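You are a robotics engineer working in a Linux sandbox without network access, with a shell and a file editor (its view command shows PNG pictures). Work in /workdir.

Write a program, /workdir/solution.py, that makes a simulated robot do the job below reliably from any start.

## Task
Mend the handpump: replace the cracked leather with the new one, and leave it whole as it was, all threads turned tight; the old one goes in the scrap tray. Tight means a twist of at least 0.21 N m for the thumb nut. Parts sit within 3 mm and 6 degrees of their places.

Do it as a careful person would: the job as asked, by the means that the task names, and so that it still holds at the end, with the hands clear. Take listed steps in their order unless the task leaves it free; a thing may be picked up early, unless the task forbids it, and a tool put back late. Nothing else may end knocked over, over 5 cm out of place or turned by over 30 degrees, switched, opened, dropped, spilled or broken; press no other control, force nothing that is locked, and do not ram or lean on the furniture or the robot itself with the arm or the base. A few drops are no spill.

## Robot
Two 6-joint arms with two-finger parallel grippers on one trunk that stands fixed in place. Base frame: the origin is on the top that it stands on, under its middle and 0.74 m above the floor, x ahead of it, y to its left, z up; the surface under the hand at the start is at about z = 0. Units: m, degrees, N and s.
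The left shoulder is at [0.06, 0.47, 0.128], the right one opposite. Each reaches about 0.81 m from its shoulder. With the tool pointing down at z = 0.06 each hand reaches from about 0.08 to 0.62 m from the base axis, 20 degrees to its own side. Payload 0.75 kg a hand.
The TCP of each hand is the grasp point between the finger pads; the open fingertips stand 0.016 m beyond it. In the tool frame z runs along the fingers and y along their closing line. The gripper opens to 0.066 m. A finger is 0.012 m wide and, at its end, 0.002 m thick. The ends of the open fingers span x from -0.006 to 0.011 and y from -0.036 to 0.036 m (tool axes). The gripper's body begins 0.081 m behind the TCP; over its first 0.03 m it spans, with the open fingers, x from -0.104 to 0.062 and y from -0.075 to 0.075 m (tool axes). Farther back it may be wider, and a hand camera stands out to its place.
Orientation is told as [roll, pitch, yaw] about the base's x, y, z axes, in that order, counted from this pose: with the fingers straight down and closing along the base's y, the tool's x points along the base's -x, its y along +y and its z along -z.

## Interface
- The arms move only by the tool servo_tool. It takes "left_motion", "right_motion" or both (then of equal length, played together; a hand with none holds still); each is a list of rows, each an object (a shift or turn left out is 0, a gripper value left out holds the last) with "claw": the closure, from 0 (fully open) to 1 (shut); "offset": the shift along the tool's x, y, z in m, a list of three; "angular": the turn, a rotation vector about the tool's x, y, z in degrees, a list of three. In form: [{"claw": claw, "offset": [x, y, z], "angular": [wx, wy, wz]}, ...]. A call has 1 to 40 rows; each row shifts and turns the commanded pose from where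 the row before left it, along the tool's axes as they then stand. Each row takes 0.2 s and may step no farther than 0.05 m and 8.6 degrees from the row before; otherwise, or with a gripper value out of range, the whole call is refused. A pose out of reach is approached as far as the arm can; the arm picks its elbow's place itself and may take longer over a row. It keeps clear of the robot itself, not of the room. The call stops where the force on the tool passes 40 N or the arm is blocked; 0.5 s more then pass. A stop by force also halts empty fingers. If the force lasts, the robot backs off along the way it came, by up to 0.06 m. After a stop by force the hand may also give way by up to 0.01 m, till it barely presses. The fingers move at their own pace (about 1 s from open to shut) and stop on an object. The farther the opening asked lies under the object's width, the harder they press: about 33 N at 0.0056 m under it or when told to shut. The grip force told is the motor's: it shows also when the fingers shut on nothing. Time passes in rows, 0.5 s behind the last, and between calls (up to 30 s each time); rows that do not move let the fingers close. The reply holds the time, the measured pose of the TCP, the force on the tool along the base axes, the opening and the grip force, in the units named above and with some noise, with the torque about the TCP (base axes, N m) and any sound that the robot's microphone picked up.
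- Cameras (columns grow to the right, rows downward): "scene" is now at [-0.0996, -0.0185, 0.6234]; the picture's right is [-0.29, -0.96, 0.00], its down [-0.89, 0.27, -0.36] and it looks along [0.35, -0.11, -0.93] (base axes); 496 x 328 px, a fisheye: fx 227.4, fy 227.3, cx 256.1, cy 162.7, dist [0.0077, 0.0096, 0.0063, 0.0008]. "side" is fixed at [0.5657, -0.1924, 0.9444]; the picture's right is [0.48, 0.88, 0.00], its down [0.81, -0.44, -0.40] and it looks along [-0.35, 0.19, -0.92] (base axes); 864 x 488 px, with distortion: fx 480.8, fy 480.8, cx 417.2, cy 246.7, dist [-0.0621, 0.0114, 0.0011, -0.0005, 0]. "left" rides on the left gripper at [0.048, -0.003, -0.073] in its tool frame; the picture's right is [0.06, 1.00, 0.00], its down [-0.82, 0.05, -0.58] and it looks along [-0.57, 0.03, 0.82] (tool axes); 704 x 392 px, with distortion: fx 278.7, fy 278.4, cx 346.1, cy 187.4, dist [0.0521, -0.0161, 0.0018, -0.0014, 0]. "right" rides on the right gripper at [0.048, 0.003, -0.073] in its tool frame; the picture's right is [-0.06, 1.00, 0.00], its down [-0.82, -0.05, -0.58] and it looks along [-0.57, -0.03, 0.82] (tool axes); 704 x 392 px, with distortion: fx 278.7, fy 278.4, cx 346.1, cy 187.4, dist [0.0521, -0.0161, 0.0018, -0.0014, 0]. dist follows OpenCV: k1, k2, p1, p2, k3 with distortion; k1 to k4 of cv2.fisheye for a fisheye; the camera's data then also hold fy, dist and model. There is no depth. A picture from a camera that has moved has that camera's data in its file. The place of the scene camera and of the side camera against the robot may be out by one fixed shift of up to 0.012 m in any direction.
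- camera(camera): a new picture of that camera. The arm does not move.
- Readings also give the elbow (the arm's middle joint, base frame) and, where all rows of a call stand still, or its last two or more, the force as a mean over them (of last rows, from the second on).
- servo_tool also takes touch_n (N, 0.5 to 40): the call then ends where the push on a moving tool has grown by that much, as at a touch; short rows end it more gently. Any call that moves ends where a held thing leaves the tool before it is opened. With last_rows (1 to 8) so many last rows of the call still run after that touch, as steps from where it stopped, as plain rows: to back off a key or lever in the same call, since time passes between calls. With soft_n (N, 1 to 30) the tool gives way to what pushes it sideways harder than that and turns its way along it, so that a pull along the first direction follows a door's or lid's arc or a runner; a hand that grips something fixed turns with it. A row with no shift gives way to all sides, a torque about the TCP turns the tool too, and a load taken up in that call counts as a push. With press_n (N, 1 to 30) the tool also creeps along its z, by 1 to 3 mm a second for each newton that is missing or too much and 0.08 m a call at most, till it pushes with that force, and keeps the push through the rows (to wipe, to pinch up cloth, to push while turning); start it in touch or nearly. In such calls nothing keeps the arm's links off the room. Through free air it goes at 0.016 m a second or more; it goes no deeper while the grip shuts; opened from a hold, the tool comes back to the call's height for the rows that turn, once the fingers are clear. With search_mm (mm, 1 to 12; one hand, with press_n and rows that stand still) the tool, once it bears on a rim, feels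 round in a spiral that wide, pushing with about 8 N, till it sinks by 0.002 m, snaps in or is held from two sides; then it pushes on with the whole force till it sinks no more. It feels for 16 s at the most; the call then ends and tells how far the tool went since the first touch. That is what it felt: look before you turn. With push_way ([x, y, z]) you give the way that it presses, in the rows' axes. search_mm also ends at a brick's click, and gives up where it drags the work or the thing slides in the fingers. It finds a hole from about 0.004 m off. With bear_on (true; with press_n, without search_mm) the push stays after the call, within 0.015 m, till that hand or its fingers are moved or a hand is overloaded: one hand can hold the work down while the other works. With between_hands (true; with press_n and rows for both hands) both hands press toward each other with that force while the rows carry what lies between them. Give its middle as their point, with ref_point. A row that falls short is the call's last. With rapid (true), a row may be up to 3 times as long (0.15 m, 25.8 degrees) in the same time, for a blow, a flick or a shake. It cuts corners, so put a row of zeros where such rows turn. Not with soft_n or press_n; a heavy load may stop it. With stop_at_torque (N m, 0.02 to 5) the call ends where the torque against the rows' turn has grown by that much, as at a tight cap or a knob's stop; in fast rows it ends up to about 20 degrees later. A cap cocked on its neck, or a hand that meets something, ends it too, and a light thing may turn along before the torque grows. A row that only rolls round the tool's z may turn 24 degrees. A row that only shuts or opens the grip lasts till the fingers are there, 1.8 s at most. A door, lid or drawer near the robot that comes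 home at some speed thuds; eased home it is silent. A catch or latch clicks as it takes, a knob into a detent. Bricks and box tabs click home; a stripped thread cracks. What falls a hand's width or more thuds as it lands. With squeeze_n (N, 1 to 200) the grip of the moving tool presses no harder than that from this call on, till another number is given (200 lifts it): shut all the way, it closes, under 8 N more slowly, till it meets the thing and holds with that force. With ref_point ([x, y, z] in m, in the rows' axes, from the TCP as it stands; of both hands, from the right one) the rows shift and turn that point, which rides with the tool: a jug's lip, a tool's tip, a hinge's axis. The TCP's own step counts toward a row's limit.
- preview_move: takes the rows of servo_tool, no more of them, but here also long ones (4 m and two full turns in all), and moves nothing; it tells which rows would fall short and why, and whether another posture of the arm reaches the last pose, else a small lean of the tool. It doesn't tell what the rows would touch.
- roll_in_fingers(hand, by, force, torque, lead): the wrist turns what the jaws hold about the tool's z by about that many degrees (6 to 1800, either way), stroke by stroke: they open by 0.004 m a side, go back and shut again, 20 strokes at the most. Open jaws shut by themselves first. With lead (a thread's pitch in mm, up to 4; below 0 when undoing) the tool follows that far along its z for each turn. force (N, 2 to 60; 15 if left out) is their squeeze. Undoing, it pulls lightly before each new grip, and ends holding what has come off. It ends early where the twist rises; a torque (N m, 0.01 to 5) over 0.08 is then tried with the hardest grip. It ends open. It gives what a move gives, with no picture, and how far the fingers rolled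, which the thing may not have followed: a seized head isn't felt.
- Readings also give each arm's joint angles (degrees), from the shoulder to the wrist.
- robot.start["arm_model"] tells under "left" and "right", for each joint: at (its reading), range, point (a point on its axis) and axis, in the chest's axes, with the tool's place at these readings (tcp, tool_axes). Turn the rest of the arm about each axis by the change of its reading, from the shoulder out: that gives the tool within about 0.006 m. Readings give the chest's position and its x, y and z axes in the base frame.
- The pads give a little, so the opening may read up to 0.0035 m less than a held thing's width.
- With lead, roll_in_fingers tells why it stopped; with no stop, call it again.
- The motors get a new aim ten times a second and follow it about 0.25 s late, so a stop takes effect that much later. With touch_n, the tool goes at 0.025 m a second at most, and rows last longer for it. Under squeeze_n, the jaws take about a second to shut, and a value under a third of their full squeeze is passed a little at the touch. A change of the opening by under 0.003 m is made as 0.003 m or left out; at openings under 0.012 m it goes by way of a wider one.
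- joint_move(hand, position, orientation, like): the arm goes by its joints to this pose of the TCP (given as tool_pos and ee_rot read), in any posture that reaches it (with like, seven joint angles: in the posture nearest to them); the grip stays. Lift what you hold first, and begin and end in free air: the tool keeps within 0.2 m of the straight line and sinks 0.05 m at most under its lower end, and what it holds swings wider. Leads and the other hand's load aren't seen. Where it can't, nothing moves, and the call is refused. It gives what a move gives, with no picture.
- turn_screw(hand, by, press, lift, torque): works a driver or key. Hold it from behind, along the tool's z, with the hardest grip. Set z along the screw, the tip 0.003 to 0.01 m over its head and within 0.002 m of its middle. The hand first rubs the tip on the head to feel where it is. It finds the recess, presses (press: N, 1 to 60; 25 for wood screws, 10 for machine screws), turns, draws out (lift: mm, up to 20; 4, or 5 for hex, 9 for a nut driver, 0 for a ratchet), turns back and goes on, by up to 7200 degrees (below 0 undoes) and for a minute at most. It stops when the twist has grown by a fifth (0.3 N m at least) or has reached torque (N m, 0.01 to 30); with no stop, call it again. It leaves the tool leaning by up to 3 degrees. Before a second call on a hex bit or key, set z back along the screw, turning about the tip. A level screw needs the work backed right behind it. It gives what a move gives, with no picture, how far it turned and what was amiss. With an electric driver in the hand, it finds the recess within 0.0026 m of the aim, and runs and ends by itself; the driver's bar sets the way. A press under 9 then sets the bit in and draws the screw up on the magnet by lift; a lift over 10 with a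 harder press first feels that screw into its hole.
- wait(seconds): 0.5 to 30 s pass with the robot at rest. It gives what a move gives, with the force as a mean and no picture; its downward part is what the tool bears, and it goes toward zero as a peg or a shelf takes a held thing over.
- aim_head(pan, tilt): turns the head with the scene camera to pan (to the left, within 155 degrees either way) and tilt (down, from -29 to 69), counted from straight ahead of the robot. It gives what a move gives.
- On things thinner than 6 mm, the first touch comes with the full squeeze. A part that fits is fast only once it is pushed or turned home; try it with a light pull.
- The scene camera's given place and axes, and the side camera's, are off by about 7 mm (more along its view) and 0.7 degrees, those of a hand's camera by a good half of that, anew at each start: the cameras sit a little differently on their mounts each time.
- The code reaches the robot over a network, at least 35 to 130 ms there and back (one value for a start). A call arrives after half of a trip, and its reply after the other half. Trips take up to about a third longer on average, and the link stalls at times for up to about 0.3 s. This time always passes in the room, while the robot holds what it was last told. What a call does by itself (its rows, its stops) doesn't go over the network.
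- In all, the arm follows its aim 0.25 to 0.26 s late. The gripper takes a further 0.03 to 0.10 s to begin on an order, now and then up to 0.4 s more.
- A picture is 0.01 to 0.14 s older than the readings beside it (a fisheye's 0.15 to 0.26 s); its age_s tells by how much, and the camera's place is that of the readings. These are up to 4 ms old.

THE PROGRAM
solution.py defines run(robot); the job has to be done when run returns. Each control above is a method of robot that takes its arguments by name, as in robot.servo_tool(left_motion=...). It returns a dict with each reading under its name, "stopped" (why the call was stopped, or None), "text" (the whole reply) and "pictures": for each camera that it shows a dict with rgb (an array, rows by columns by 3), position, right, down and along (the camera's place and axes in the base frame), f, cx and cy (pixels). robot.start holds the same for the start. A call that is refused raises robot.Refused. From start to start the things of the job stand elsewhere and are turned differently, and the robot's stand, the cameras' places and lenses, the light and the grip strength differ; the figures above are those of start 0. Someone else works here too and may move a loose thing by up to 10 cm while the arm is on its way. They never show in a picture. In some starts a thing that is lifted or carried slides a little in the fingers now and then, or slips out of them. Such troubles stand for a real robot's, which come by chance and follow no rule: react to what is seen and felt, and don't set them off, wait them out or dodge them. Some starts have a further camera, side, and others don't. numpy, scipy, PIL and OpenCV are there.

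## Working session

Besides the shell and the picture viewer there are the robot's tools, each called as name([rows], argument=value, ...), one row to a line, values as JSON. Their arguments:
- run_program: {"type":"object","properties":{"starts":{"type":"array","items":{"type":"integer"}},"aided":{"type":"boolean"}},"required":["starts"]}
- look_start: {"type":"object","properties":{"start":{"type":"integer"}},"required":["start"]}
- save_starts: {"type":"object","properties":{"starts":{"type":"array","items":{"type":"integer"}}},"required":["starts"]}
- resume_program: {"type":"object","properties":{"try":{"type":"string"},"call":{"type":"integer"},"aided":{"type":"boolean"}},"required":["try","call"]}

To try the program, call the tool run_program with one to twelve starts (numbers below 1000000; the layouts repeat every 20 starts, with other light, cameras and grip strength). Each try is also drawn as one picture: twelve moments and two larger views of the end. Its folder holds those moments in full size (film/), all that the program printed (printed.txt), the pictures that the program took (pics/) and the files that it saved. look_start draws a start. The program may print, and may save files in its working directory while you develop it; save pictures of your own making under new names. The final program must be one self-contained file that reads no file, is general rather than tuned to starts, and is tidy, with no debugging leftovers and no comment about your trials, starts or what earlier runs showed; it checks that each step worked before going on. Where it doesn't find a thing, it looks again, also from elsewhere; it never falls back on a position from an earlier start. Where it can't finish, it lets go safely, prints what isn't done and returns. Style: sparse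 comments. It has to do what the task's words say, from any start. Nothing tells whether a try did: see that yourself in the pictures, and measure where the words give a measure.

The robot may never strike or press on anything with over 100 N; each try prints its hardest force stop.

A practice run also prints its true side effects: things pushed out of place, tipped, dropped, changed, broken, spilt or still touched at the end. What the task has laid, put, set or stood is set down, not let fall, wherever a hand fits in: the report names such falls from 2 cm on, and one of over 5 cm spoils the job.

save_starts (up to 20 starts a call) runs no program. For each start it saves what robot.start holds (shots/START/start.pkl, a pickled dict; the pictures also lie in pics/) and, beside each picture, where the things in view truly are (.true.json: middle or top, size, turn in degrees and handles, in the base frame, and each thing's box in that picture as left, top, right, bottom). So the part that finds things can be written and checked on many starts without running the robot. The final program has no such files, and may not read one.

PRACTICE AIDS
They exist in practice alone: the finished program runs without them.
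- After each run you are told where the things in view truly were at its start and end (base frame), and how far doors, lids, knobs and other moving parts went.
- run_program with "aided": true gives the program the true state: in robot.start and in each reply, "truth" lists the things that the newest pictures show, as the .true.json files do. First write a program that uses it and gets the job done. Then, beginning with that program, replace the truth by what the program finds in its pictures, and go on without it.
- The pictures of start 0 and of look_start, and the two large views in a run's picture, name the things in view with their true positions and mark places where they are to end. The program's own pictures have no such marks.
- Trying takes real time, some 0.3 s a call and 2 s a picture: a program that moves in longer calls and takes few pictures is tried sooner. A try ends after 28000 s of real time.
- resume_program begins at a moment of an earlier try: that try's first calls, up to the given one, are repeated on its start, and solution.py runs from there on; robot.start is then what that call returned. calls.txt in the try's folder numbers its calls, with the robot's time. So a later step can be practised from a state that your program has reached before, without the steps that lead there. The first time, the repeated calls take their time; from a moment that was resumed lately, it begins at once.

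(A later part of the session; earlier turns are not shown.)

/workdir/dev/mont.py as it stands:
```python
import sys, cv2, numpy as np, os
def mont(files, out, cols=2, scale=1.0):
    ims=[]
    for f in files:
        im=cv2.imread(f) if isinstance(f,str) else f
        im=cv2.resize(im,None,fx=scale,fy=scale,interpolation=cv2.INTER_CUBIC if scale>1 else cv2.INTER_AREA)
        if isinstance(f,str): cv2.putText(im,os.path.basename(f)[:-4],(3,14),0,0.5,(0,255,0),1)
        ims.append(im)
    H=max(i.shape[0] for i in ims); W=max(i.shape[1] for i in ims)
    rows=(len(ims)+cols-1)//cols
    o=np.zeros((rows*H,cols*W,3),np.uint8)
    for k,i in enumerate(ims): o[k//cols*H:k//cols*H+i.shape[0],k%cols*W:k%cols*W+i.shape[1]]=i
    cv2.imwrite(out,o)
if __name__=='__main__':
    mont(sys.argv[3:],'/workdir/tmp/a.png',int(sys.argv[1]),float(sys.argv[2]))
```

```bash
cd /workdir; head -38 runs/004_start1/printed.txt | cut -c1-170; python3 dev/mont.py 3 0.8 $(ls runs/004_start1/pics/*_left.png | tail -9 | sed -n '1p;2p;3p;6p;8p;9p')
```

```text
fingers (0.92, 161) [-0.2  0.1  1.  -0.2 -0.2 -0.1]
fingers (0.93, 153) [ 1.4  1.3 -4.1 -0.1  0.1  0.1]
 #5 9.6 miss [-0.1  0.4  2.2 -0.1 -0.1 -0. ] F [1.9, -5.2, 1.9] [-0.07, -0.03, 0.02] w 0.066 0.2 q [ 49.  -6.  92.   0.  93. -41.]
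sight #6 (0.77, 364, 1.2, array([4.5, 2.5, 5.9, 0.7, 0.7, 0.1])) pump [269.5 101.8] 0.35
 #7 13.2 miss [ 0.9 -1.6 -0.1 -0.2  0.5 -0. ] F [-2.5, 4.7, -2.7] [0.19, 0.15, 0.0] w 0.066 0.0 q [66. -2. 90. -1. 90. 35.]
sight #8 (0.79, 377, 0.8, array([0.3, 0.5, 0.7, 0. , 0.2, 0. ])) pump [268.9 101.8] 0.49
 #9 15.4 miss [ 0.2 -0.9 -1.1  0.1 -0.1 -0.2] F [-0.3, -0.5, 2.2] [0.19, 0.05, 0.04] w 0.066 0.1 q [56.  2. 91. -0. 85.  6.]
sight #10 (0.79, 255, 0.6, array([ 0. , -0.1, -0.4,  0. , -0.1,  0. ])) pump [269.  101.6] 0.5
 #12 17.9 miss [-0.5 -0.4 -0.1  0.  -0.1 -0.1] F [0.1, 0.0, 3.4] [0.19, 0.12, -0.02] w 0.0459 0.0 q [56.  3. 95. -0. 80.  6.]
 #13 19.1 miss [0.1 0.3 0.7 0.2 0.  0.1] F [3.4, -5.2, 2.8] [0.15, 0.16, -0.01] w 0.0459 0.1 q [56.  3. 95. -0. 80.  6.]
 #14 20.3 miss [-0.9  1.7  0.1  0.2  0.2  0.1] F [-3.9, 5.8, -3.4] [-0.17, -0.14, -0.02] w 0.0459 0.2 q [56.  3. 95. -0. 80.  6.]
 #15 21.5 miss [-0.2  1.4  0.1  0.   0.  -0.1] F [4.4, -5.2, 2.2] [0.03, -0.06, -0.02] w 0.0459 0.1 q [56.  3. 95. -0. 80.  6.]
 #16 22.7 miss [-0.3  0.5  0.1  0.  -0.1 -0.1] F [3.6, -5.5, 0.3] [-0.14, -0.11, -0.01] w 0.0459 0.1 q [56.  3. 95. -0. 80.  6.]
sight #17 (0.69, 214, 0.6, array([-0. ,  0.3, -0.2,  0. ,  0. ,  0. ])) pump [269.1 101.5] 0.48
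 #18 24.2 miss [-1.  -0.9  0.7 -0.3  0.  -0.1] F [4.0, -6.6, 0.4] [-0.18, -0.05, -0.02] w 0.0459 0.0 q [56.  3. 95. -0. 80.  6.]
 #19 25.4 miss [ 0.4 -1.3  1.7 -0.3 -0.1 -0.1] F [4.4, -7.2, 2.5] [0.22, 0.09, -0.05] w 0.0459 0.0 q [56.  3. 95. -0. 80.  6.]
 #20 26.6 miss [ 1.9  0.6  0.8  0.  -0.3  0.2] F [0.2, -0.5, -2.8] [0.08, -0.01, 0.03] w 0.0459 0.0 q [56.  3. 95.  0. 80.  6.]
 #21 27.8 miss [ 0.4 -0.3  0.2  0.1 -0.2  0.2] F [0.4, -1.8, -2.5] [0.11, 0.12, 0.0] w 0.0459 0.1 q [56.  3. 95.  0. 80.  6.]
 #22 29.0 miss [-0.2 -0.1 -0.2 -0.1  0.2  0.1] F [-2.6, 4.8, -2.9] [-0.11, -0.01, 0.02] w 0.0459 0.0 q [56.  3. 95. -0. 80.  6.]
sight #23 (0.71, 219, 0.4, array([-0.1,  0. , -0.1, -0. ,  0. , -0. ])) pump [269.1 101.4] 0.47
 #24 30.4 miss [ 0.1 -0.6 -3.7  0.3  0.5  0.1] F [1.4, -0.4, 2.9] [0.19, 0.1, 0.03] w 0.0459 0.1 q [56.  3. 99. -0. 76.  6.]
 #25 31.6 miss [-0.2  0.4  1.6 -0.2 -0.3 -0.1] F [-1.7, 2.0, 0.5] [-0.05, -0.07, -0.04] w 0.0459 0.2 q [56.  4. 98. -0. 76.  6.]
 #26 32.8 miss [-0.3  0.3  1.6 -0.2 -0.2 -0.1] F [2.2, -3.2, 0.2] [0.12, 0.01, 0.03] w 0.0459 0.0 q [56.  4. 98. -0. 76.  6.]
 #27 34.0 miss [-0.2  0.3  1.5 -0.2 -0.2 -0.1] F [2.1, -2.6, -0.8] [-0.04, -0.07, -0.01] w 0.0459 0.0 q [56.  4. 98. -0. 76.  6.]
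 #28 35.2 miss [-0.3  0.6  1.3 -0.1 -0.1 -0.1] F [4.2, -6.0, 0.4] [0.15, 0.05, -0.03] w 0.0459 0.0 q [56.  4. 99. -0. 76.  6.]
sight #29 (0.68, 232, 0.4, array([-0.1, -0.2, -0.1,  0. ,  0. ,  0. ])) pump [269.1 101.4] 0.48
 #30 36.8 miss [ 0.2  0.5  0.9 -0.1 -0.1 -0.1] F [0.4, -0.3, -4.9] [-0.16, -0.11, 0.0] w 0.0459 0.0 q [56.  4. 98. -0. 76.  6.]
 #31 38.0 miss [-0.1  0.  -1.   0.1  0.1 -0.1] F [4.3, -7.4, 1.9] [0.18, 0.09, 0.03] w 0.0459 0.1 q [56.  3. 98. -0. 76.  6.]
 #32 39.2 miss [ 0.1 -0.8  1.2  0.2 -0.  -0.1] F [-0.3, -0.2, 0.4] [-0.02, 0.01, -0.02] w 0.0459 0.2 q [56.  3. 99. -0. 76.  6.]
 #33 40.4 miss [ 0.2 -1.1  1.   0.  -0.   0.1] F [-1.7, 3.8, -1.6] [-0.02, 0.02, 0.0] w 0.0459 0.1 q [56.  3. 99. -0. 76.  6.]
 #34 41.6 miss [-0.6  0.4 -1.9  0.2  0.3  0.1] F [-3.5, 4.6, -2.2] [-0.19, -0.04, -0.01] w 0.0459 0.0 q [56.  3. 98. -0. 76.  6.]
sight #35 (0.68, 231, 0.6, array([ 0.1,  0.1,  0.2,  0. , -0. ,  0. ])) pump [269.1 101.4] 0.46
   #36 roll_in_fingers: fingers rolled: -360.0 | strokes: 5
rolled #36 98.3 miss [-2.3  1.9 -6.4  0.3  0.1  2.4] F [-0.1, 0.1, 0.0] [-0.02, 0.02, 0.03] w 0.066 0.0 q [56.  3. 97. -0. 77.  3.]
[([0.275, 0.164, 0.151], 0, -93.0, None), ([0.275, 0.036, 0.15], 0, -90.0, None)]
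   #38 roll_in_fingers: fingers rolled: -331.0 | strokes: 5
rolled #38 175.5 miss [  -3.4    2.7    4.1   -0.9   -0.8 -170.6] F [-0.2, 0.6, -0.8] [0.04, -0.01, 0.0] w 0.066 0.0 q [ 55.   4.  98.   1.  76. 175.]
[([0.275, 0.164, 0.152], 0, -129.0, None), ([0.275, 0.036, 0.15], 0, -90.0, None)]
```

View /workdir/tmp/a.png

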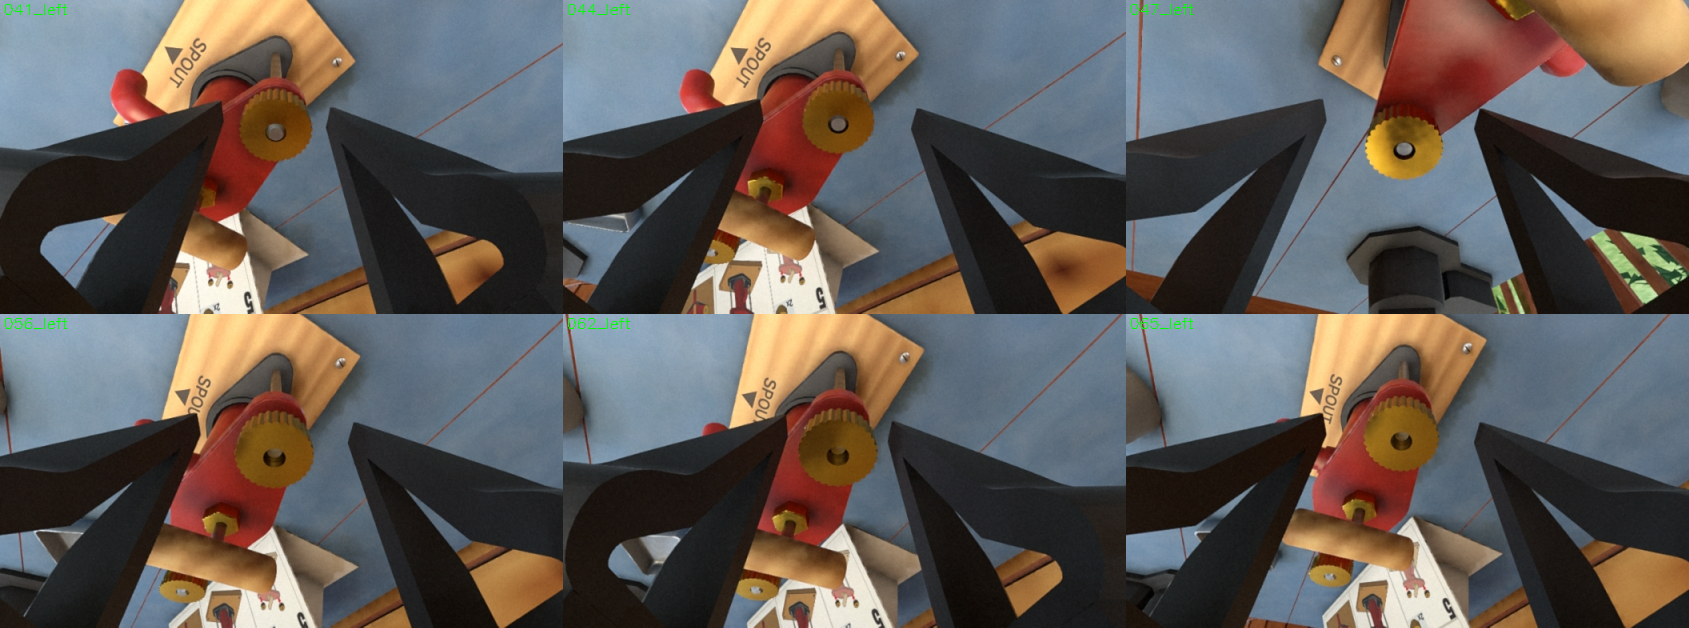

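```bash
cd /workdir; ls; ls src dev runs; cat src/a_base.py src/b_vis.py src/b_world.py
```

```text
dev
pics
runs
shots
solution.py
src
start0
tmp
dev:
a_old.py
ba0.py
c1.py
c2.py
c3.py
c4.py
c5.py
c6.py
c7.py
calib.py
dbg.py
draw.py
e1.py
e2.py
e3.py
kin.py
mk.sh
mont.py
vis0.py
x0.py

runs:
002_start1
003_start1
004_start1

src:
a_base.py
b_vis.py
b_world.py
c_kin.py
d_rig.py
"""Mends the handpump: strips it, changes the leather and builds it up again.

The arms are soft and their readings are off, so every grip and every fit is steered by the hand's
camera: a solid model of the pump and its parts is fitted to the edges in the picture.
"""
import copy
import itertools

import cv2
import numpy as np
from scipy.spatial import ConvexHull
from scipy.spatial.transform import Rotation

X, Y, Z = np.eye(3)
DOWN = np.diag([-1.0, 1.0, -1.0])
HANDS = ('left', 'right')


class Trouble(Exception):
    """A step that could not be done."""


# ---------------------------------------------------------------- poses (4 x 4, metres, degrees)

def rot(vector):
    return Rotation.from_rotvec(np.radians(vector)).as_matrix()


def rotvec(matrix):
    return np.degrees(Rotation.from_matrix(matrix[:3, :3]).as_rotvec())


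def pose(place=(0, 0, 0), turn=np.eye(3)):
    out = np.eye(4)
    out[:3, :3], out[:3, 3] = turn[:3, :3], place
    return out


def inv(frame):
    return pose(-frame[:3, :3].T @ frame[:3, 3], frame[:3, :3].T)


def apply(frame, points):
    return np.asarray(points, float) @ frame[:3, :3].T + frame[:3, 3]


def shifted(frame, shift):
    return pose(frame[:3, 3] + shift, frame)


def nudged(frame, step):
    """The frame shifted by step[:3] and turned about its own origin by step[3:], in the outer axes."""
    return pose(frame[:3, 3] + step[:3], rot(step[3:]) @ frame[:3, :3])


def gap(goal, frame):
    return np.r_[goal[:3, 3] - frame[:3, 3], rotvec(goal[:3, :3] @ frame[:3, :3].T)]


def norm(vector):
    return float(np.linalg.norm(vector))


def unit(vectors):
    return vectors / np.maximum(np.linalg.norm(vectors, axis=-1, keepdims=True), 1e-12)


def tilt(frame):
    return float(np.degrees(np.arccos(min(1.0, abs(frame[2, 2])))))


def heading(vector):
    return float(np.degrees(np.arctan2(vector[1], vector[0])))


def wrap(angle):
    return (angle + 180) % 360 - 180


def spread(shift, turn):
    """Covariance of a pose from deviations in mm and degrees, each one number or three."""
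    return np.diag(np.r_[np.ones(3) * shift / 1000, np.ones(3) * turn] ** 2)


# ---------------------------------------------------------------- solids

COLOURS = {'table': (100, 130, 165), 'wood': (210, 160, 100), 'red': (160, 45, 38), 'iron': (58, 56, 56),
           'brass': (175, 130, 40), 'knurl': (95, 62, 22), 'steel': (105, 100, 98), 'leather': (210, 140, 70),
           'cracked': (80, 52, 35), 'tin': (150, 152, 158), 'finger': (35, 35, 36), 'bore': (50, 35, 20)}


class Solid:
    """A convex outline drawn out along z, to `top` if it tapers. `edges` names those to fit: top, bottom, sides."""

    def __init__(self, outline, z0, z1, colour, edges='tbs', frame=np.eye(4), side=None, top=None):
        count = len(outline)
        self.edges = edges
        self.low = apply(frame, np.c_[outline, np.full(count, z0)])
        self.high = apply(frame, np.c_[outline if top is None else top, np.full(count, z1)])
        self.colours = np.array([COLOURS[side or colour], COLOURS[colour]], float)
        self.along = np.roll(self.low, -1, 0) - self.low
        self.normals = np.vstack([unit(np.cross(self.along, self.high - self.low)), -frame[:3, 2], frame[:3, 2]])
        self.offsets = (self.normals * np.vstack([self.low, self.low[0], self.high[0]])).sum(1)

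    def hit(self, eye, rays):
        """Distance along each ray to the solid (inf for a miss), and whether it meets an end face."""
        speed = rays @ self.normals.T
        reach = (self.offsets - self.normals @ eye) / np.where(np.abs(speed) < 1e-9, 1e-9, speed)
        enter = np.where(speed < 0, reach, -np.inf)
        near, far = enter.max(1), np.where(speed >= 0, reach, np.inf).min(1)
        return np.where((near <= far) & (near > 0), near, np.inf), enter.argmax(1) >= len(self.low)

    def at(self, index, height):
        corner = np.floor(index).astype(int)
        part, height = (index - corner)[:, None], height[:, None]
        first, second = (self.low[k] * (1 - height) + self.high[k] * height for k in (corner, (corner + 1) % len(self.low)))
        return first * (1 - part) + second * part

    def samples(self, eye, pitch):
        """Places (outline index, height) and directions of points on the edges that may show from eye."""
        facing = self.normals @ eye > self.offsets
        front = facing[:-2]
        pitch *= norm(eye - (self.low + self.high).mean(0) / 2)
        found = [np.zeros((0, 5))]
        for height, name, ring in ((1, 't', self.high), (0, 'b', self.low)):
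            if name in self.edges:
                run = np.r_[0, np.cumsum(np.linalg.norm(np.roll(ring, -1, 0) - ring, axis=1))]
                count = int(np.clip(run[-1] / pitch, 10, 160))
                index = np.interp((np.arange(count) + 0.5) / count * run[-1], run, np.arange(len(run)))
                index = index[front[index.astype(int)] | facing[height - 2]]
                found.append(np.c_[index, index * 0 + height, unit(self.along[index.astype(int)])])
        if 's' in self.edges:
            for corner in np.flatnonzero(front != np.roll(front, 1)):
                way = self.high[corner] - self.low[corner]
                count = min(int(norm(way) / pitch), 40)
                heights = (np.arange(count) + 0.5) / max(count, 1)
                found.append(np.c_[np.full(count, corner), heights, np.tile(unit(way), (count, 1))])
        found = np.vstack(found)
        return found[:, 0], found[:, 1], found[:, 2:]


def circle(radius, x=0.0, y=0.0, count=36):
    angle = np.arange(count) * 2 * np.pi / count
    radius /= np.sqrt(np.cos(np.pi / count))
    return np.c_[x + radius * np.cos(angle), y + radius * np.sin(angle)]


def box(x0, x1, y0, y1):
    return [(x0, y0), (x1, y0), (x1, y1), (x0, y1)]


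# ---------------------------------------------------------------- pictures

class Picture:
    def __init__(self, shot):
        axes = np.array([shot['right'], shot['down'], shot['along']], float).T
        self.told = pose(shot['position'], Rotation.from_matrix(axes).as_matrix())
        self.rgb = np.asarray(shot['rgb'])[..., :3]
        self.focal = np.array([shot['f'], shot.get('fy', shot['f'])])
        self.centre = np.array([shot['cx'], shot['cy']])
        self.dist = np.r_[np.asarray(shot.get('dist', []), float), np.zeros(5)][:5]
        self.fisheye = shot.get('model') == 'fisheye'
        self.size = np.array(self.rgb.shape[1::-1])
        smooth = cv2.GaussianBlur(self.rgb.astype(np.float32), (0, 0), 0.7)
        self.smooth = smooth * np.float32(125 / np.percentile(smooth.mean(2), 75))

    def bend(self, flat):
        square = (flat ** 2).sum(-1, keepdims=True)
        if self.fisheye:
            angle = np.arctan(np.sqrt(square))
            return unit(flat) * angle * np.polyval([*self.dist[3::-1], 1], angle ** 2)
        k1, k2, p1, p2, k3 = self.dist
        skew = np.array([p2, p1])
        capped = np.minimum(square, 3.0)
        return flat * (1 + capped * (k1 + capped * (k2 + capped * k3)) + 2 * (flat @ skew)[..., None]) + capped * skew

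    def pixels(self, points):
        """Pixels of points given in the camera's frame."""
        return self.bend(points[..., :2] / np.maximum(points[..., 2:], 1e-3)) * self.focal + self.centre

    def rays(self, pixels):
        bent = (np.asarray(pixels, float) - self.centre) / self.focal
        if self.fisheye:
            size = angle = np.linalg.norm(bent, axis=-1, keepdims=True)
            for _ in range(8):
                angle = size / np.polyval([*self.dist[3::-1], 1], angle ** 2)
            return np.concatenate([unit(bent) * np.sin(angle), np.cos(angle)], -1)
        flat = bent
        for _ in range(6):
            flat = flat + bent - self.bend(flat)
        return unit(np.concatenate([flat, np.ones_like(flat[..., :1])], -1))

    def inside(self, pixels, margin=3):
        return ((pixels > margin) & (pixels < self.size - 1 - margin)).all(-1)

    def colour(self, pixels):
        pixels = np.asarray(pixels, np.float32)
        return cv2.remap(self.smooth, pixels[..., 0], pixels[..., 1], cv2.INTER_LINEAR, borderMode=cv2.BORDER_REPLICATE)


def cast(bodies, rays):
    """Depth, colour and number of the first solid that each ray meets. bodies: (solids, pose in the camera)."""
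    depth, which = np.full(len(rays), np.inf), np.full(len(rays), -1)
    colour = np.tile(np.array(COLOURS['table'], float), (len(rays), 1))
    number = 0
    for solids, frame in bodies:
        eye, local = inv(frame)[:3, 3], rays @ frame[:3, :3]
        for solid in solids:
            reach, end = solid.hit(eye, local)
            nearer = reach < depth
            depth[nearer], which[nearer], colour[nearer] = reach[nearer], number, solid.colours[end[nearer].astype(int)]
            number += 1
    return depth, colour, which


class Edges:
    """The points on a body's edges that show in a picture, with the change of colour to expect across each."""

    def __init__(self, picture, solids, frame, others, spacing=4.0):
        eye = inv(frame)[:3, 3]
        rows = [np.zeros((0, 9))]
        for number, solid in enumerate(solids):
            index, height, way = solid.samples(eye, spacing / picture.focal[0])
            rows.append(np.c_[solid.at(index, height), way, index * 0 + number, index, height])
        rows = np.vstack(rows)
        seen = apply(frame, rows[:, :3])
        keep = picture.inside(picture.pixels(seen)) & (seen[:, 2] > 0.02)
        rows, seen = rows[keep], seen[keep]
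        pixels = picture.pixels(seen)
        along = unit(picture.pixels(apply(frame, rows[:, :3] + 1e-4 * rows[:, 3:6])) - pixels)
        normals = along[:, ::-1] * [1, -1]
        rays = picture.rays(np.vstack([pixels - 1.2 * normals, pixels + 1.2 * normals]))
        depth, colour, which = (np.array(np.split(a, 2)) for a in cast([(solids, frame)] + others, rays))
        own = which == rows[:, 6]
        clear = own | (depth > np.linalg.norm(seen, axis=1) - 0.004)
        keep = own.any(0) & clear.all(0)
        self.points, self.normals, self.rows = rows[keep, :3], normals[keep], rows[keep, 6:]
        self.change = (colour[1] - colour[0])[keep]
        self.signed = np.linalg.norm(self.change, axis=1) > 45

    def profiles(self, picture, pixels, reach):
        """Edge strength along each normal, from -reach to reach in half pixels."""
        steps = np.arange(-2 * reach - 1, 2 * reach + 2) / 2
        spots = pixels[:, None] + steps[:, None] * self.normals[:, None]
        side = self.normals[:, None, ::-1] * [1, -1]
        colour = sum(picture.colour(spots + k * side) for k in (-1, 0, 1)) / 3
        slope = colour[:, 2:] - colour[:, :-2]
        signed = np.maximum((slope * unit(self.change)[:, None]).sum(-1), 0)
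        strength = np.where(self.signed[:, None], signed, 0.6 * np.linalg.norm(slope, axis=-1))
        return strength * picture.inside(spots[:, 1:-1], 0)

    def match(self, picture, pixels, reach):
        """Offset to the best edge near each point, and its weight."""
        strength = self.profiles(picture, pixels, reach)
        steps = np.arange(-2 * reach, 2 * reach + 1) / 2
        peaks = (strength[:, 1:-1] >= strength[:, 2:]) & (strength[:, 1:-1] > strength[:, :-2])
        score = peaks * strength[:, 1:-1] * np.exp(-0.5 * (steps[1:-1] / (0.7 * reach)) ** 2)
        best, rows = score.argmax(1) + 1, np.arange(len(pixels))
        before, top, after = (strength[rows, best + k] for k in (-1, 0, 1))
        offset = steps[best] + 0.25 * np.clip((after - before) / np.maximum(2 * top - before - after, 1e-6), -2, 2)
        return offset, (score.max(1) > 0) * np.clip((top - 4) / 12, 0, 1)


class Fit:
    """Fits an unknown pose so that a body's edges fall on the picture's.

    `frame` is the first guess and `cover` the covariance of its error (see nudged). place(frame) gives
    the body's pose in the camera, others(frame) the other bodies there. `support` is the share of the
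    edges that were met, `count` their number.
    """

    def __init__(self, picture, solids, frame, cover, place, others):
        self.picture, self.solids, self.place, self.others = picture, solids, place, others
        self.start, self.root = frame, np.linalg.cholesky(cover)
        self.frame, self.cover, self.support, self.count, self.surprise = frame, cover, 0.0, 0, 0.0
        results = [result for result in map(self.refine, self.guesses()) if result]
        if results:
            _, step, known, self.support, self.count = max(results, key=lambda result: result[0])
            self.frame, self.surprise = self.at(step), norm(step)
            self.cover = self.root @ np.linalg.inv(known) @ self.root.T

    def at(self, step):
        return nudged(self.start, self.root @ step)

    def linear(self, edges, step):
        def pixels(at):
            return self.picture.pixels(apply(self.place(self.at(at)), edges.points))
        now = pixels(step)
        return now, np.stack([(pixels(step + 0.01 * axis) - now) / 0.01 for axis in np.eye(6)], -1)

    def find_edges(self, step, spacing=4.0):
        return Edges(self.picture, self.solids, self.place(self.at(step)), self.others(self.at(step)), spacing)

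    def guesses(self):
        """Likely steps, from a random search that narrows down on ever sharper edge profiles."""
        rng = np.random.default_rng(0)
        edges = self.find_edges(np.zeros(6), 6.0)
        if len(edges.points) < 8:
            return []
        pixels, slope = self.linear(edges, np.zeros(6))
        wide = float(np.median(np.linalg.norm(slope, axis=(1, 2))))
        if wide < 1.5:
            return [np.zeros(6)]
        dx, dy = (cv2.Sobel(self.picture.smooth, cv2.CV_32F, *k, scale=1 / 8) for k in ((1, 0), (0, 1)))
        ways = np.round(np.arctan2(edges.normals[:, 1], edges.normals[:, 0]) / (np.pi / 8)).astype(int) % 8
        both = np.sqrt((dx ** 2 + dy ** 2).sum(-1))
        maps = []
        for way in np.arange(8) * np.pi / 8:
            across = np.linalg.norm(dx * np.float32(np.cos(way)) + dy * np.float32(np.sin(way)), axis=-1)
            maps.append((across / (both + 1e-3)) ** 8 * np.clip((both - 3) / 15, 0, 1))
        steps = rng.normal(size=(3000, 6)) * 1.2
        blur = max(wide / 5, 1.5)
        for _ in range(7):
            soft = np.array([cv2.GaussianBlur(m, (0, 0), blur) - cv2.GaussianBlur(m, (0, 0), 3 * blur) for m in maps]) * blur
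            spots = np.round(pixels + np.einsum('nij,kj->kni', slope, steps, optimize=True)).astype(int)
            u, v = np.clip(spots[..., 0], 0, soft.shape[2] - 1), np.clip(spots[..., 1], 0, soft.shape[1] - 1)
            score = soft[ways, v, u].mean(1) - 0.004 * (steps ** 2).sum(1)
            order = np.argsort(-score)
            best = []
            for k in order[:400]:
                if all(np.abs(spots[k] - spots[j]).mean() > 1.2 * blur for j in best):
                    best.append(k)
                    if len(best) == 12:
                        break
            best = steps[best]
            if blur <= 1.5:
                break
            flat = np.einsum('nij,ni->nj', slope, edges.normals)
            cover = np.linalg.inv(flat.T @ flat / len(flat) / (1.3 * blur) ** 2 + np.eye(6) * 2)
            steps = np.repeat(best, 150, 0) + rng.multivariate_normal(np.zeros(6), cover / 2, 150 * len(best))
            blur = max(blur * 0.6, 1.5)
        return [np.zeros(6)] + list(best[:3])

    def refine(self, step):
        for reach, fresh in ((6, True), (4, False), (3, True), (2, False), (2, False)):
            if fresh:
                edges = self.find_edges(step)
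                if len(edges.points) < 8:
                    return None
            pixels, slope = self.linear(edges, step)
            offset, weight = edges.match(self.picture, pixels, reach)
            slope = np.einsum('nij,ni->nj', slope, edges.normals)
            change = np.zeros(6)
            for _ in range(6):
                robust = weight / (1 + ((offset - slope @ change) / (0.25 * reach)) ** 2) ** 2
                known = (slope.T * robust) @ slope / 1.5 ** 2 + np.eye(6)
                change = np.linalg.solve(known, (slope.T * robust) @ offset / 1.5 ** 2 - step)
            step = step + change
        good = weight * np.exp(-0.5 * ((offset - slope @ change) / 0.7) ** 2)
        support = float(good[edges.signed].mean()) if edges.signed.any() else 0.0
        return good.sum() - 0.3 * len(good) - 0.5 * step @ step, step, known, support, int(good.sum())


# ---------------------------------------------------------------- shapes of the things
# The pump's frame: on the table under the valve's pin, x away from the spout, y along the studs.
# Each part's frame is the middle of its underside.

STUD_Y, STUD_TOP, FLANGE_TOP, BARREL_FOOT = 0.064, 0.158, 0.142, 0.030
NUT_HEIGHT, HANDLE_HEIGHT = 0.016, 0.140
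ALONG_X = pose(turn=rot(90 * Y))


def lozenge(middle, end):
    """Outline of a flange: a round middle and a round ear at each stud."""
    bend = np.arcsin((middle - end) / STUD_Y)
    arcs = [(middle, 0, -bend, bend), (end, STUD_Y, bend, np.pi - bend),
            (middle, 0, np.pi - bend, np.pi + bend), (end, -STUD_Y, np.pi + bend, 2 * np.pi - bend)]
    return np.array([(radius * np.cos(a), y + radius * np.sin(a))
                     for radius, y, first, last in arcs for a in np.linspace(first, last, 11 if y else 6)])


def disc(radius, z0, z1, colour, edges='tbs', y=0.0, **more):
    return Solid(circle(radius, y=y, count=36 if radius > 0.006 else 16), z0, z1, colour, edges, **more)


def finger_shape(opening):
    solids = []
    for side in (-1, 1):
        def section(x0, x1, y0, y1):
            return box(x0, x1, *sorted((side * (opening / 2 + y0), side * (opening / 2 + y1))))
        waist = section(-0.0173, 0.0181, 0.0043, 0.0222)
        solids += [Solid(waist, -0.03, 0.0166, 'finger', 'ts', top=section(-0.0013, 0.0087, 0, 0.0018)),
                   Solid(section(-0.03, 0.026, 0.007, 0.03), -0.085, -0.03, 'finger', '', top=waist),
                   Solid(section(0.01, 0.032, 0.005, 0.028), -0.068, -0.05, 'finger', '')]
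    return solids


BASE = [Solid(box(-0.08, 0.06, -0.11, 0.11), 0, 0.0163, 'wood'),
        Solid(lozenge(0.0397, 0.0147), 0.0163, 0.0283, 'iron'),
        disc(0.036, 0.0283, 0.032, 'iron', ''),
        disc(0.0038, 0.0283, STUD_TOP, 'steel', 's', STUD_Y),
        disc(0.0038, 0.0283, STUD_TOP, 'steel', 's', -STUD_Y)]
BARREL = [disc(0.029, 0, 0.1024, 'red', 's'),
          Solid(lozenge(0.0308, 0.0146), 0.1024, 0.1116, 'red'),
          disc(0.011, 0.1116, 0.12, 'brass', ''),
          Solid(box(-0.074, -0.025, -0.009, 0.009), 0.055, 0.09, 'red', '')]
PLUNGER = [Solid(circle(0.0091), -0.032, 0.032, 'wood', 's', ALONG_X), disc(0.003, -0.06, -0.008, 'brass', '')]
NUT = [disc(0.0148, 0.004, NUT_HEIGHT, 'brass', 'ts', side='knurl'), disc(0.01, 0, 0.004, 'knurl', '')]


def moved(solids, frame):
    """The solids as they lie in the frame's outer frame."""
    out = [copy.copy(solid) for solid in solids]
    for solid in out:
        solid.low, solid.high = apply(frame, solid.low), apply(frame, solid.high)
        solid.along, solid.normals = solid.along @ frame[:3, :3].T, solid.normals @ frame[:3, :3].T
        solid.offsets = solid.offsets + solid.normals @ frame[:3, 3]
    return out
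```

```bash
cd /workdir; cat src/c_kin.py src/d_rig.py dev/mk.sh dev/dbg.py dev/e3.py
```

```text
# ---------------------------------------------------------------- the arm's joints

LINKS = np.array([(0, 0, 0), (0, 0, 0), (0.0595, 0, 0.3), (0, 0, 0.2), (0, 0, 0.1), (0, 0, 0.1048), (0, 0, 0.095)])
MASSES = ((1, (0.02, 0, 0.2), 0.8), (2, (0, 0, 0.1), 0.32), (3, (0, 0, 0.05), 0.41), (4, (0, 0, 0.04), 0.11), (5, (-0.015, 0, 0), 0.6))


def spin(axis, angle):
    c, s = np.cos(np.radians(angle)), np.sin(np.radians(angle))
    return np.array([[c, 0, s], [0, 1, 0], [-s, 0, c]] if axis == 'y' else [[c, -s, 0], [s, c, 0], [0, 0, 1]])


class Chain:
    def __init__(self, start, hand):
        model = start['arm_model'][hand]
        self.shoulder = np.add(start['chest position'], model['point'][1])
        self.sense = np.sign(model['axis'][0][2])
        self.limits = np.delete(model['range'], 2, 0).T

    def frames(self, joints):
        """The frames of the six links and of the tool."""
        frame, out = pose(self.shoulder), []
        for link, axis, angle in zip(LINKS, 'zyyzyzz', [*joints, 0]):
            frame = frame @ pose(link, spin(axis, angle * self.sense if axis == 'z' else angle))
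            out.append(frame)
        return out

    def axes(self, frames):
        return np.array([f[:3, 1] if axis == 'y' else f[:3, 2] * self.sense for f, axis in zip(frames, 'zyyzyz')])

    def jacobian(self, frames):
        """How the tool moves for each degree of each joint."""
        axes = self.axes(frames)
        return np.c_[np.radians(np.cross(axes, frames[6][:3, 3] - [f[:3, 3] for f in frames[:6]])), axes].T

    def loads(self, frames):
        """The torque of the arm's weight at each joint."""
        places = np.array([apply(frames[link], place) for link, place, _ in MASSES])
        forces = np.array([-9.81 * mass * Z for _, _, mass in MASSES])
        return np.array([np.cross(places[max(k - 1, 0):] - frames[k][:3, 3], forces[max(k - 1, 0):]).sum(0) @ axis
                         for k, axis in enumerate(self.axes(frames))])

    def solve(self, tool, near):
        """The joint angles for a tool pose that lie nearest to `near`, or None out of reach."""
        wrist = apply(tool, [0, 0, -LINKS[5:, 2].sum()]) - self.shoulder
        upper, fore, length = norm(LINKS[2]), LINKS[3:5, 2].sum(), norm(wrist)
        if not 0.1 < length < upper + fore - 1e-5:
            return None
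        crank = np.degrees(np.arctan2(LINKS[2, 0], LINKS[2, 2]))
        bend = np.degrees(np.arccos((length ** 2 - upper ** 2 - fore ** 2) / (2 * upper * fore)))
        rise = np.degrees(np.arccos((length ** 2 + upper ** 2 - fore ** 2) / (2 * upper * length)))
        swing, lift = heading(wrist), np.degrees(np.arccos(wrist[2] / length)) - rise - crank
        rest = (spin('z', swing) @ spin('y', lift + bend + crank)).T @ tool[:3, :3]
        roll, pitch, twist = heading(rest[:2, 2]), np.degrees(np.arccos(np.clip(rest[2, 2], -1, 1))), heading(rest[2, :2] * [-1, 1])
        options = [np.array([swing * self.sense, lift, bend + crank, (roll + flip) * self.sense, pitch * sign, (twist + flip) * self.sense])
                   for flip, sign in ((0, 1), (180, -1))]
        return min((near + wrap(option - near) for option in options), key=lambda joints: np.abs(joints - near)[3:5].sum())

    def room(self, joints):
        """Degrees left to the nearest end of a joint or to the stretched elbow."""
        return min((joints - self.limits[0]).min(), (self.limits[1] - joints).min(), joints[2] - 14)


# ---------------------------------------------------------------- the robot, and where its hands truly are

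FULL_OPENING = 0.066
FRICTION = np.array([0.15, 0.75, 0.35, 0.15, 0.15, 0.15])
LEVERS = np.array([8.0, 8.0, 6.0, 3.5, 3.5, 0.8])
ARM_DOUBT = np.r_[1.2, 1.0, 1.0, 2.5, 2.5, 2.5, 0.003, 0.003, 0.004, 0.3, 0.3, 0.3, 0.1, 0.1, [0.001] * 3, [0.15] * 3]
OFFSETS, MOUNT, SAG, REST = slice(0, 6), slice(6, 12), slice(12, 14), slice(14, 20)


class Rig:
    """Keeps a Kalman filter over the pump's place and each arm's errors, fed by the fits of the pictures.

    An arm's errors: an offset of each joint, the camera's seat on the hand, the sag of shoulder and
    elbow under load, and a rest that holds only near the present pose.
    """

    def __init__(self, robot):
        self.robot = robot
        self.state = np.zeros(3 + 2 * len(ARM_DOUBT))
        self.cover = np.diag(np.r_[0.01, 0.01, 2.0, ARM_DOUBT, ARM_DOUBT] ** 2)
        self.reply = robot.start
        self.arms = {hand: Arm(self, hand, 3 + k * len(ARM_DOUBT)) for k, hand in enumerate(HANDS)}
        for arm in self.arms.values():
            arm.errors[SAG] = 0.03, 0.2

    def call(self, name, **arguments):
        reply = getattr(self.robot, name)(**arguments)
        if 'left_tool_pos' in reply:
            self.reply = reply
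            for arm in self.arms.values():
                arm.read(arm.told(reply))
        return reply

    def picture(self, camera):
        return Picture(self.call('camera', camera=camera)['pictures'][camera])

    def pump(self):
        return pose((*self.state[:2], 0), spin('z', self.state[2]))

    def learn(self, predict, fit_with, accept):
        """Fits the pose that predict() gives from the state, and takes the result in if it is accepted."""
        frame, slope = predict(), np.zeros((6, len(self.state)))
        for k, step in enumerate(0.01 * np.r_[0.01, 0.01, 1.0, ARM_DOUBT, ARM_DOUBT]):
            self.state[k] += step
            slope[:, k] = gap(predict(), frame) / step
            self.state[k] -= step
        cover = slope @ self.cover @ slope.T
        fit = fit_with(frame, cover)
        if not accept(fit):
            return None
        gain = self.cover @ slope.T @ np.linalg.inv(cover)
        self.state += gain @ gap(fit.frame, frame)
        self.cover -= gain @ (cover - fit.cover) @ gain.T
        self.cover = (self.cover + self.cover.T) / 2
        return fit


class Arm:
    def __init__(self, rig, hand, first):
        self.rig, self.hand, self.chain = rig, hand, Chain(rig.reply, hand)
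        self.span = slice(first, first + len(ARM_DOUBT))
        self.joints = np.delete(rig.reply[hand + '_joint angles'], 2)
        self.aim, self.slack, self.friction = self.joints.copy(), np.zeros(6), FRICTION.copy()
        self.seat, self.claw, self.payload = None, 0.0, 0.0
        self.read(self.told(rig.reply))
        self.seen_at = self.joints

    @property
    def errors(self):
        return self.rig.state[self.span]

    @property
    def opening(self):
        return self.rig.reply[self.hand + '_grip_width']

    def told(self, reply):
        turn = Rotation.from_euler('xyz', reply[self.hand + '_ee_rot'], degrees=True).as_matrix()
        return pose(reply[self.hand + '_tool_pos'], turn @ DOWN)

    def read(self, tool):
        near = np.delete(self.rig.reply[self.hand + '_joint angles'], 2)
        joints = self.chain.solve(tool, near)
        joints = near if joints is None else joints
        self.slack = self.slack - (joints - self.joints)
        self.joints = joints
        frames = self.chain.frames(joints)
        self.load = (self.chain.loads(frames) - self.payload * np.degrees(self.chain.jacobian(frames)[2]))[1:3]

    def bend(self):
        return self.errors[OFFSETS] + np.r_[0, self.errors[SAG] * self.load, 0, 0, 0]

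    def tool(self):
        return nudged(self.chain.frames(self.joints + self.bend())[6], self.errors[REST])

    def mount(self):
        return nudged(self.seat, self.errors[MOUNT])

    def camera(self):
        return self.tool() @ self.mount()

    def joints_for(self, tool, near=None):
        """The readings at which the tool truly is at that pose, or None."""
        bend = self.bend()
        joints = self.chain.solve(nudged(tool, -self.errors[REST]), (self.joints if near is None else near) + bend)
        return None if joints is None else joints - bend

    def forget(self, share=None, more=0.0):
        """Lets the local rest of the error fade by how far the arm went since its last picture."""
        if share is None:
            share = np.exp(-(0.02 + norm((self.joints - self.seen_at) * LEVERS) / 80))
        rest = np.arange(self.span.start, self.span.stop)[REST]
        self.rig.state[rest] *= share
        self.rig.cover[rest] *= share
        self.rig.cover[:, rest] *= share
        self.rig.cover[rest, rest] += (1 - share ** 2 + more ** 2) * ARM_DOUBT[REST] ** 2
        self.seen_at = self.joints

    def picture(self):
        picture = self.rig.picture(self.hand)
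        if self.seat is None:
            self.seat = inv(self.told(self.rig.reply)) @ picture.told
        self.read(picture.told @ inv(self.seat))
        self.forget()
        return picture

    def fingers(self):
        """The fingers as a body in the camera."""
        return finger_shape(self.opening), inv(self.mount())

    def send(self, aims, rest=0, **options):
        """Commands a chain of joint aims, one row each, then some still rows."""
        tools = [self.chain.frames(joints)[6] for joints in [self.aim] + aims]
        steps = [inv(a) @ b for a, b in zip(tools, tools[1:])] + [np.eye(4)] * rest
        rows = [{'offset': step[:3, 3].tolist(), 'angular': rotvec(step).tolist()} for step in steps]
        self.slack = self.slack + (aims[-1] - self.aim)
        self.aim = aims[-1]
        for first in range(0, len(rows), 40):
            reply = self.rig.call('servo_tool', **{self.hand + '_motion': rows[first:first + 40]}, **options)
            if reply['stopped'] or 'out of reach' in reply['text']:
                self.restart()
                return reply['stopped'] or 'out of reach'
        self.slack = np.clip(self.slack, -self.friction, self.friction)
        return None

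    def restart(self):
        """After a move whose last aim is not known."""
        self.aim, self.slack = self.joints.copy(), np.zeros(6)

    def line(self, goal, pace=0.025, start=None, near=None):
        """Joint readings along the straight way to a pose, or None where the arm can't follow it."""
        start = self.tool() if start is None else start
        way, joints, out = gap(goal, start), self.joints if near is None else near, []
        count = int(np.ceil(max(norm(way[:3]) / pace, norm(way[3:]) / 7, 1)))
        for k in range(count):
            joints = self.joints_for(nudged(start, way * (k + 1) / count), joints)
            if joints is None:
                return None
            out.append(joints)
        return out

    def follow(self, path, rest=1, **options):
        """Goes along joint readings, taking up each joint's friction ahead of its move."""
        aims, joints, slack = [], self.joints, self.slack
        lead = self.aim - self.joints - self.slack
        for point in path:
            move = point - joints
            going = np.abs(move) * LEVERS > 0.12
            slack = np.where(going, np.sign(move) * self.friction, slack)
            joints = np.where(going, point, joints)
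            aims.append(joints + lead + slack)
        return self.send(aims, rest, **options)

    def move(self, goal, pace=0.025, rest=1, **options):
        path = self.line(goal, pace)
        if path is None:
            return 'out of reach'
        return self.follow(path, rest, **options)

    def settle(self, goal, within=0.0005, tries=8):
        """Brings the tool to a pose by its readings, in as many small moves as that takes."""
        for _ in range(tries):
            miss = gap(goal, self.tool())
            if norm(miss[:3]) < within and norm(miss[3:]) < within * 1000:
                return True
            if self.move(goal, rest=2):
                return False
        return False

    def open(self, width, **options):
        self.claw = float(np.clip(1 - width / FULL_OPENING, 0, 1))
        return self.rig.call('servo_tool', **{self.hand + '_motion': [{'claw': self.claw}]}, **options)

#!/bin/bash
cd /workdir; cat src/a_base.py src/b_vis.py src/b_world.py src/c_kin.py src/d_rig.py "$@" > solution.py

# ======== dev only
import pickle, time, os
np.set_printoptions(precision=2, suppress=True, linewidth=170)
LOG = []
_call = Rig.call
def call(self, name, **kw):
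    r = _call(self, name, **kw); LOG.append((name, kw, r))
    if 'text' in r and name != 'camera':
        ex = [l for l in r['text'].split('\n') if not any(l.startswith(k) for k in ('clock', 'left_', 'right_', 'chest', 'head', 'left joints allow', 'right joints allow'))]
        if ex or r['stopped']: print('   #%d %s: %s' % (len(LOG), name, ' | '.join(ex)[:400]))
    return r
Rig.call = call
def mm(g): return (np.asarray(g) * ([1e3, 1e3, 1e3, 1, 1, 1] if len(g) == 6 else 1e3)).round(1)
def truth(name):
    for n, kw, r in LOG[::-1]:
        if r.get('truth'): return [(t.get('centre'), t.get('tilt'), t.get('yaw'), t.get('now')) for t in r['truth'] if name in t['name']]
def save_log(robot):
    pickle.dump([('start', {}, robot.start)] + LOG, open('log.pkl', 'wb'))

def tool_at(p, yaw, lean=0): return pose(p, spin('z', yaw) @ spin('y', lean) @ DOWN)
def run(robot):
    rig = Rig(robot)
    try: go(rig, robot)
    finally: save_log(robot)
def calib(rig, arm):
    pic = arm.picture()
    f = rig.learn(arm.mount, lambda fr, c: Fit(pic, finger_shape(arm.opening), fr, c, inv, lambda _: []), lambda f: f.support > .4)
    print('fingers', f and (round(f.support, 2), f.count), mm(arm.errors[MOUNT]))
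def sight(rig, arm, solids, others=[]):
    pic = arm.picture()
    f = rig.learn(lambda: inv(rig.pump()) @ arm.camera(), lambda fr, c: Fit(pic, solids, fr, c, inv, lambda _: [arm.fingers()] + others), lambda f: f.support > .4 and f.count > 30)
    print('sight #%d' % len(LOG), f and (round(f.support, 2), f.count, round(f.surprise, 1), mm(gap(f.frame, f.start))), 'pump', mm(rig.state[:2]), rig.state[2].round(2))
def show(arm, goal, tag=''):
    r = arm.rig.reply; h = arm.hand
    print(tag, '#%d' % len(LOG), r['clock'], 'miss', mm(gap(goal, arm.tool())), 'F', r[h + '_wrist_force'], r[h + '_ft_torque'], 'w', arm.opening, r[h + '_grasp_force'], 'q', arm.joints.round(0))
def whole(nuts=(-1, 1)):
    return BASE + moved(BARREL, pose((0, 0, .03))) + moved(PLUNGER, pose((0, 0, .17))) + sum([moved(NUT, pose((0, s * .064, .142))) for s in nuts], [])
def go(rig, robot):
    L, R = rig.arms['left'], rig.arms['right']
    rig.state[:2] = [t['centre'][:2] for t in robot.start['truth'] if 'plunger' in t['name']][0]
    rig.call('wait', seconds=1)
    calib(rig, L); calib(rig, R)
    R.move(tool_at((.25, -.4, .33), 0))
    P = rig.pump
    for p, yaw in (((0, .12, .25), -90), ((-.06, .05, .24), -30), ((0, .064, .21), -50)):
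        g = P() @ tool_at(p, yaw); L.move(g, rest=3); show(L, g); sight(rig, L, whole())
    L.open(.046)
    for z in (.185, .163):
        for k in range(2):
            g = P() @ tool_at((0, .064, z), -50)
            for i in range(5):
                L.move(g, rest=2); show(L, g)
                if norm(gap(g, L.tool())[:3]) < .0005: break
            sight(rig, L, whole())
    for k in range(8):
        r = rig.call('roll_in_fingers', hand='left', by=-360, lead=-1.25, force=30)
        L.restart(); show(L, g, 'rolled'); L.picture(); print(truth('nut'))
        if 'come off' in r['text']: break
```

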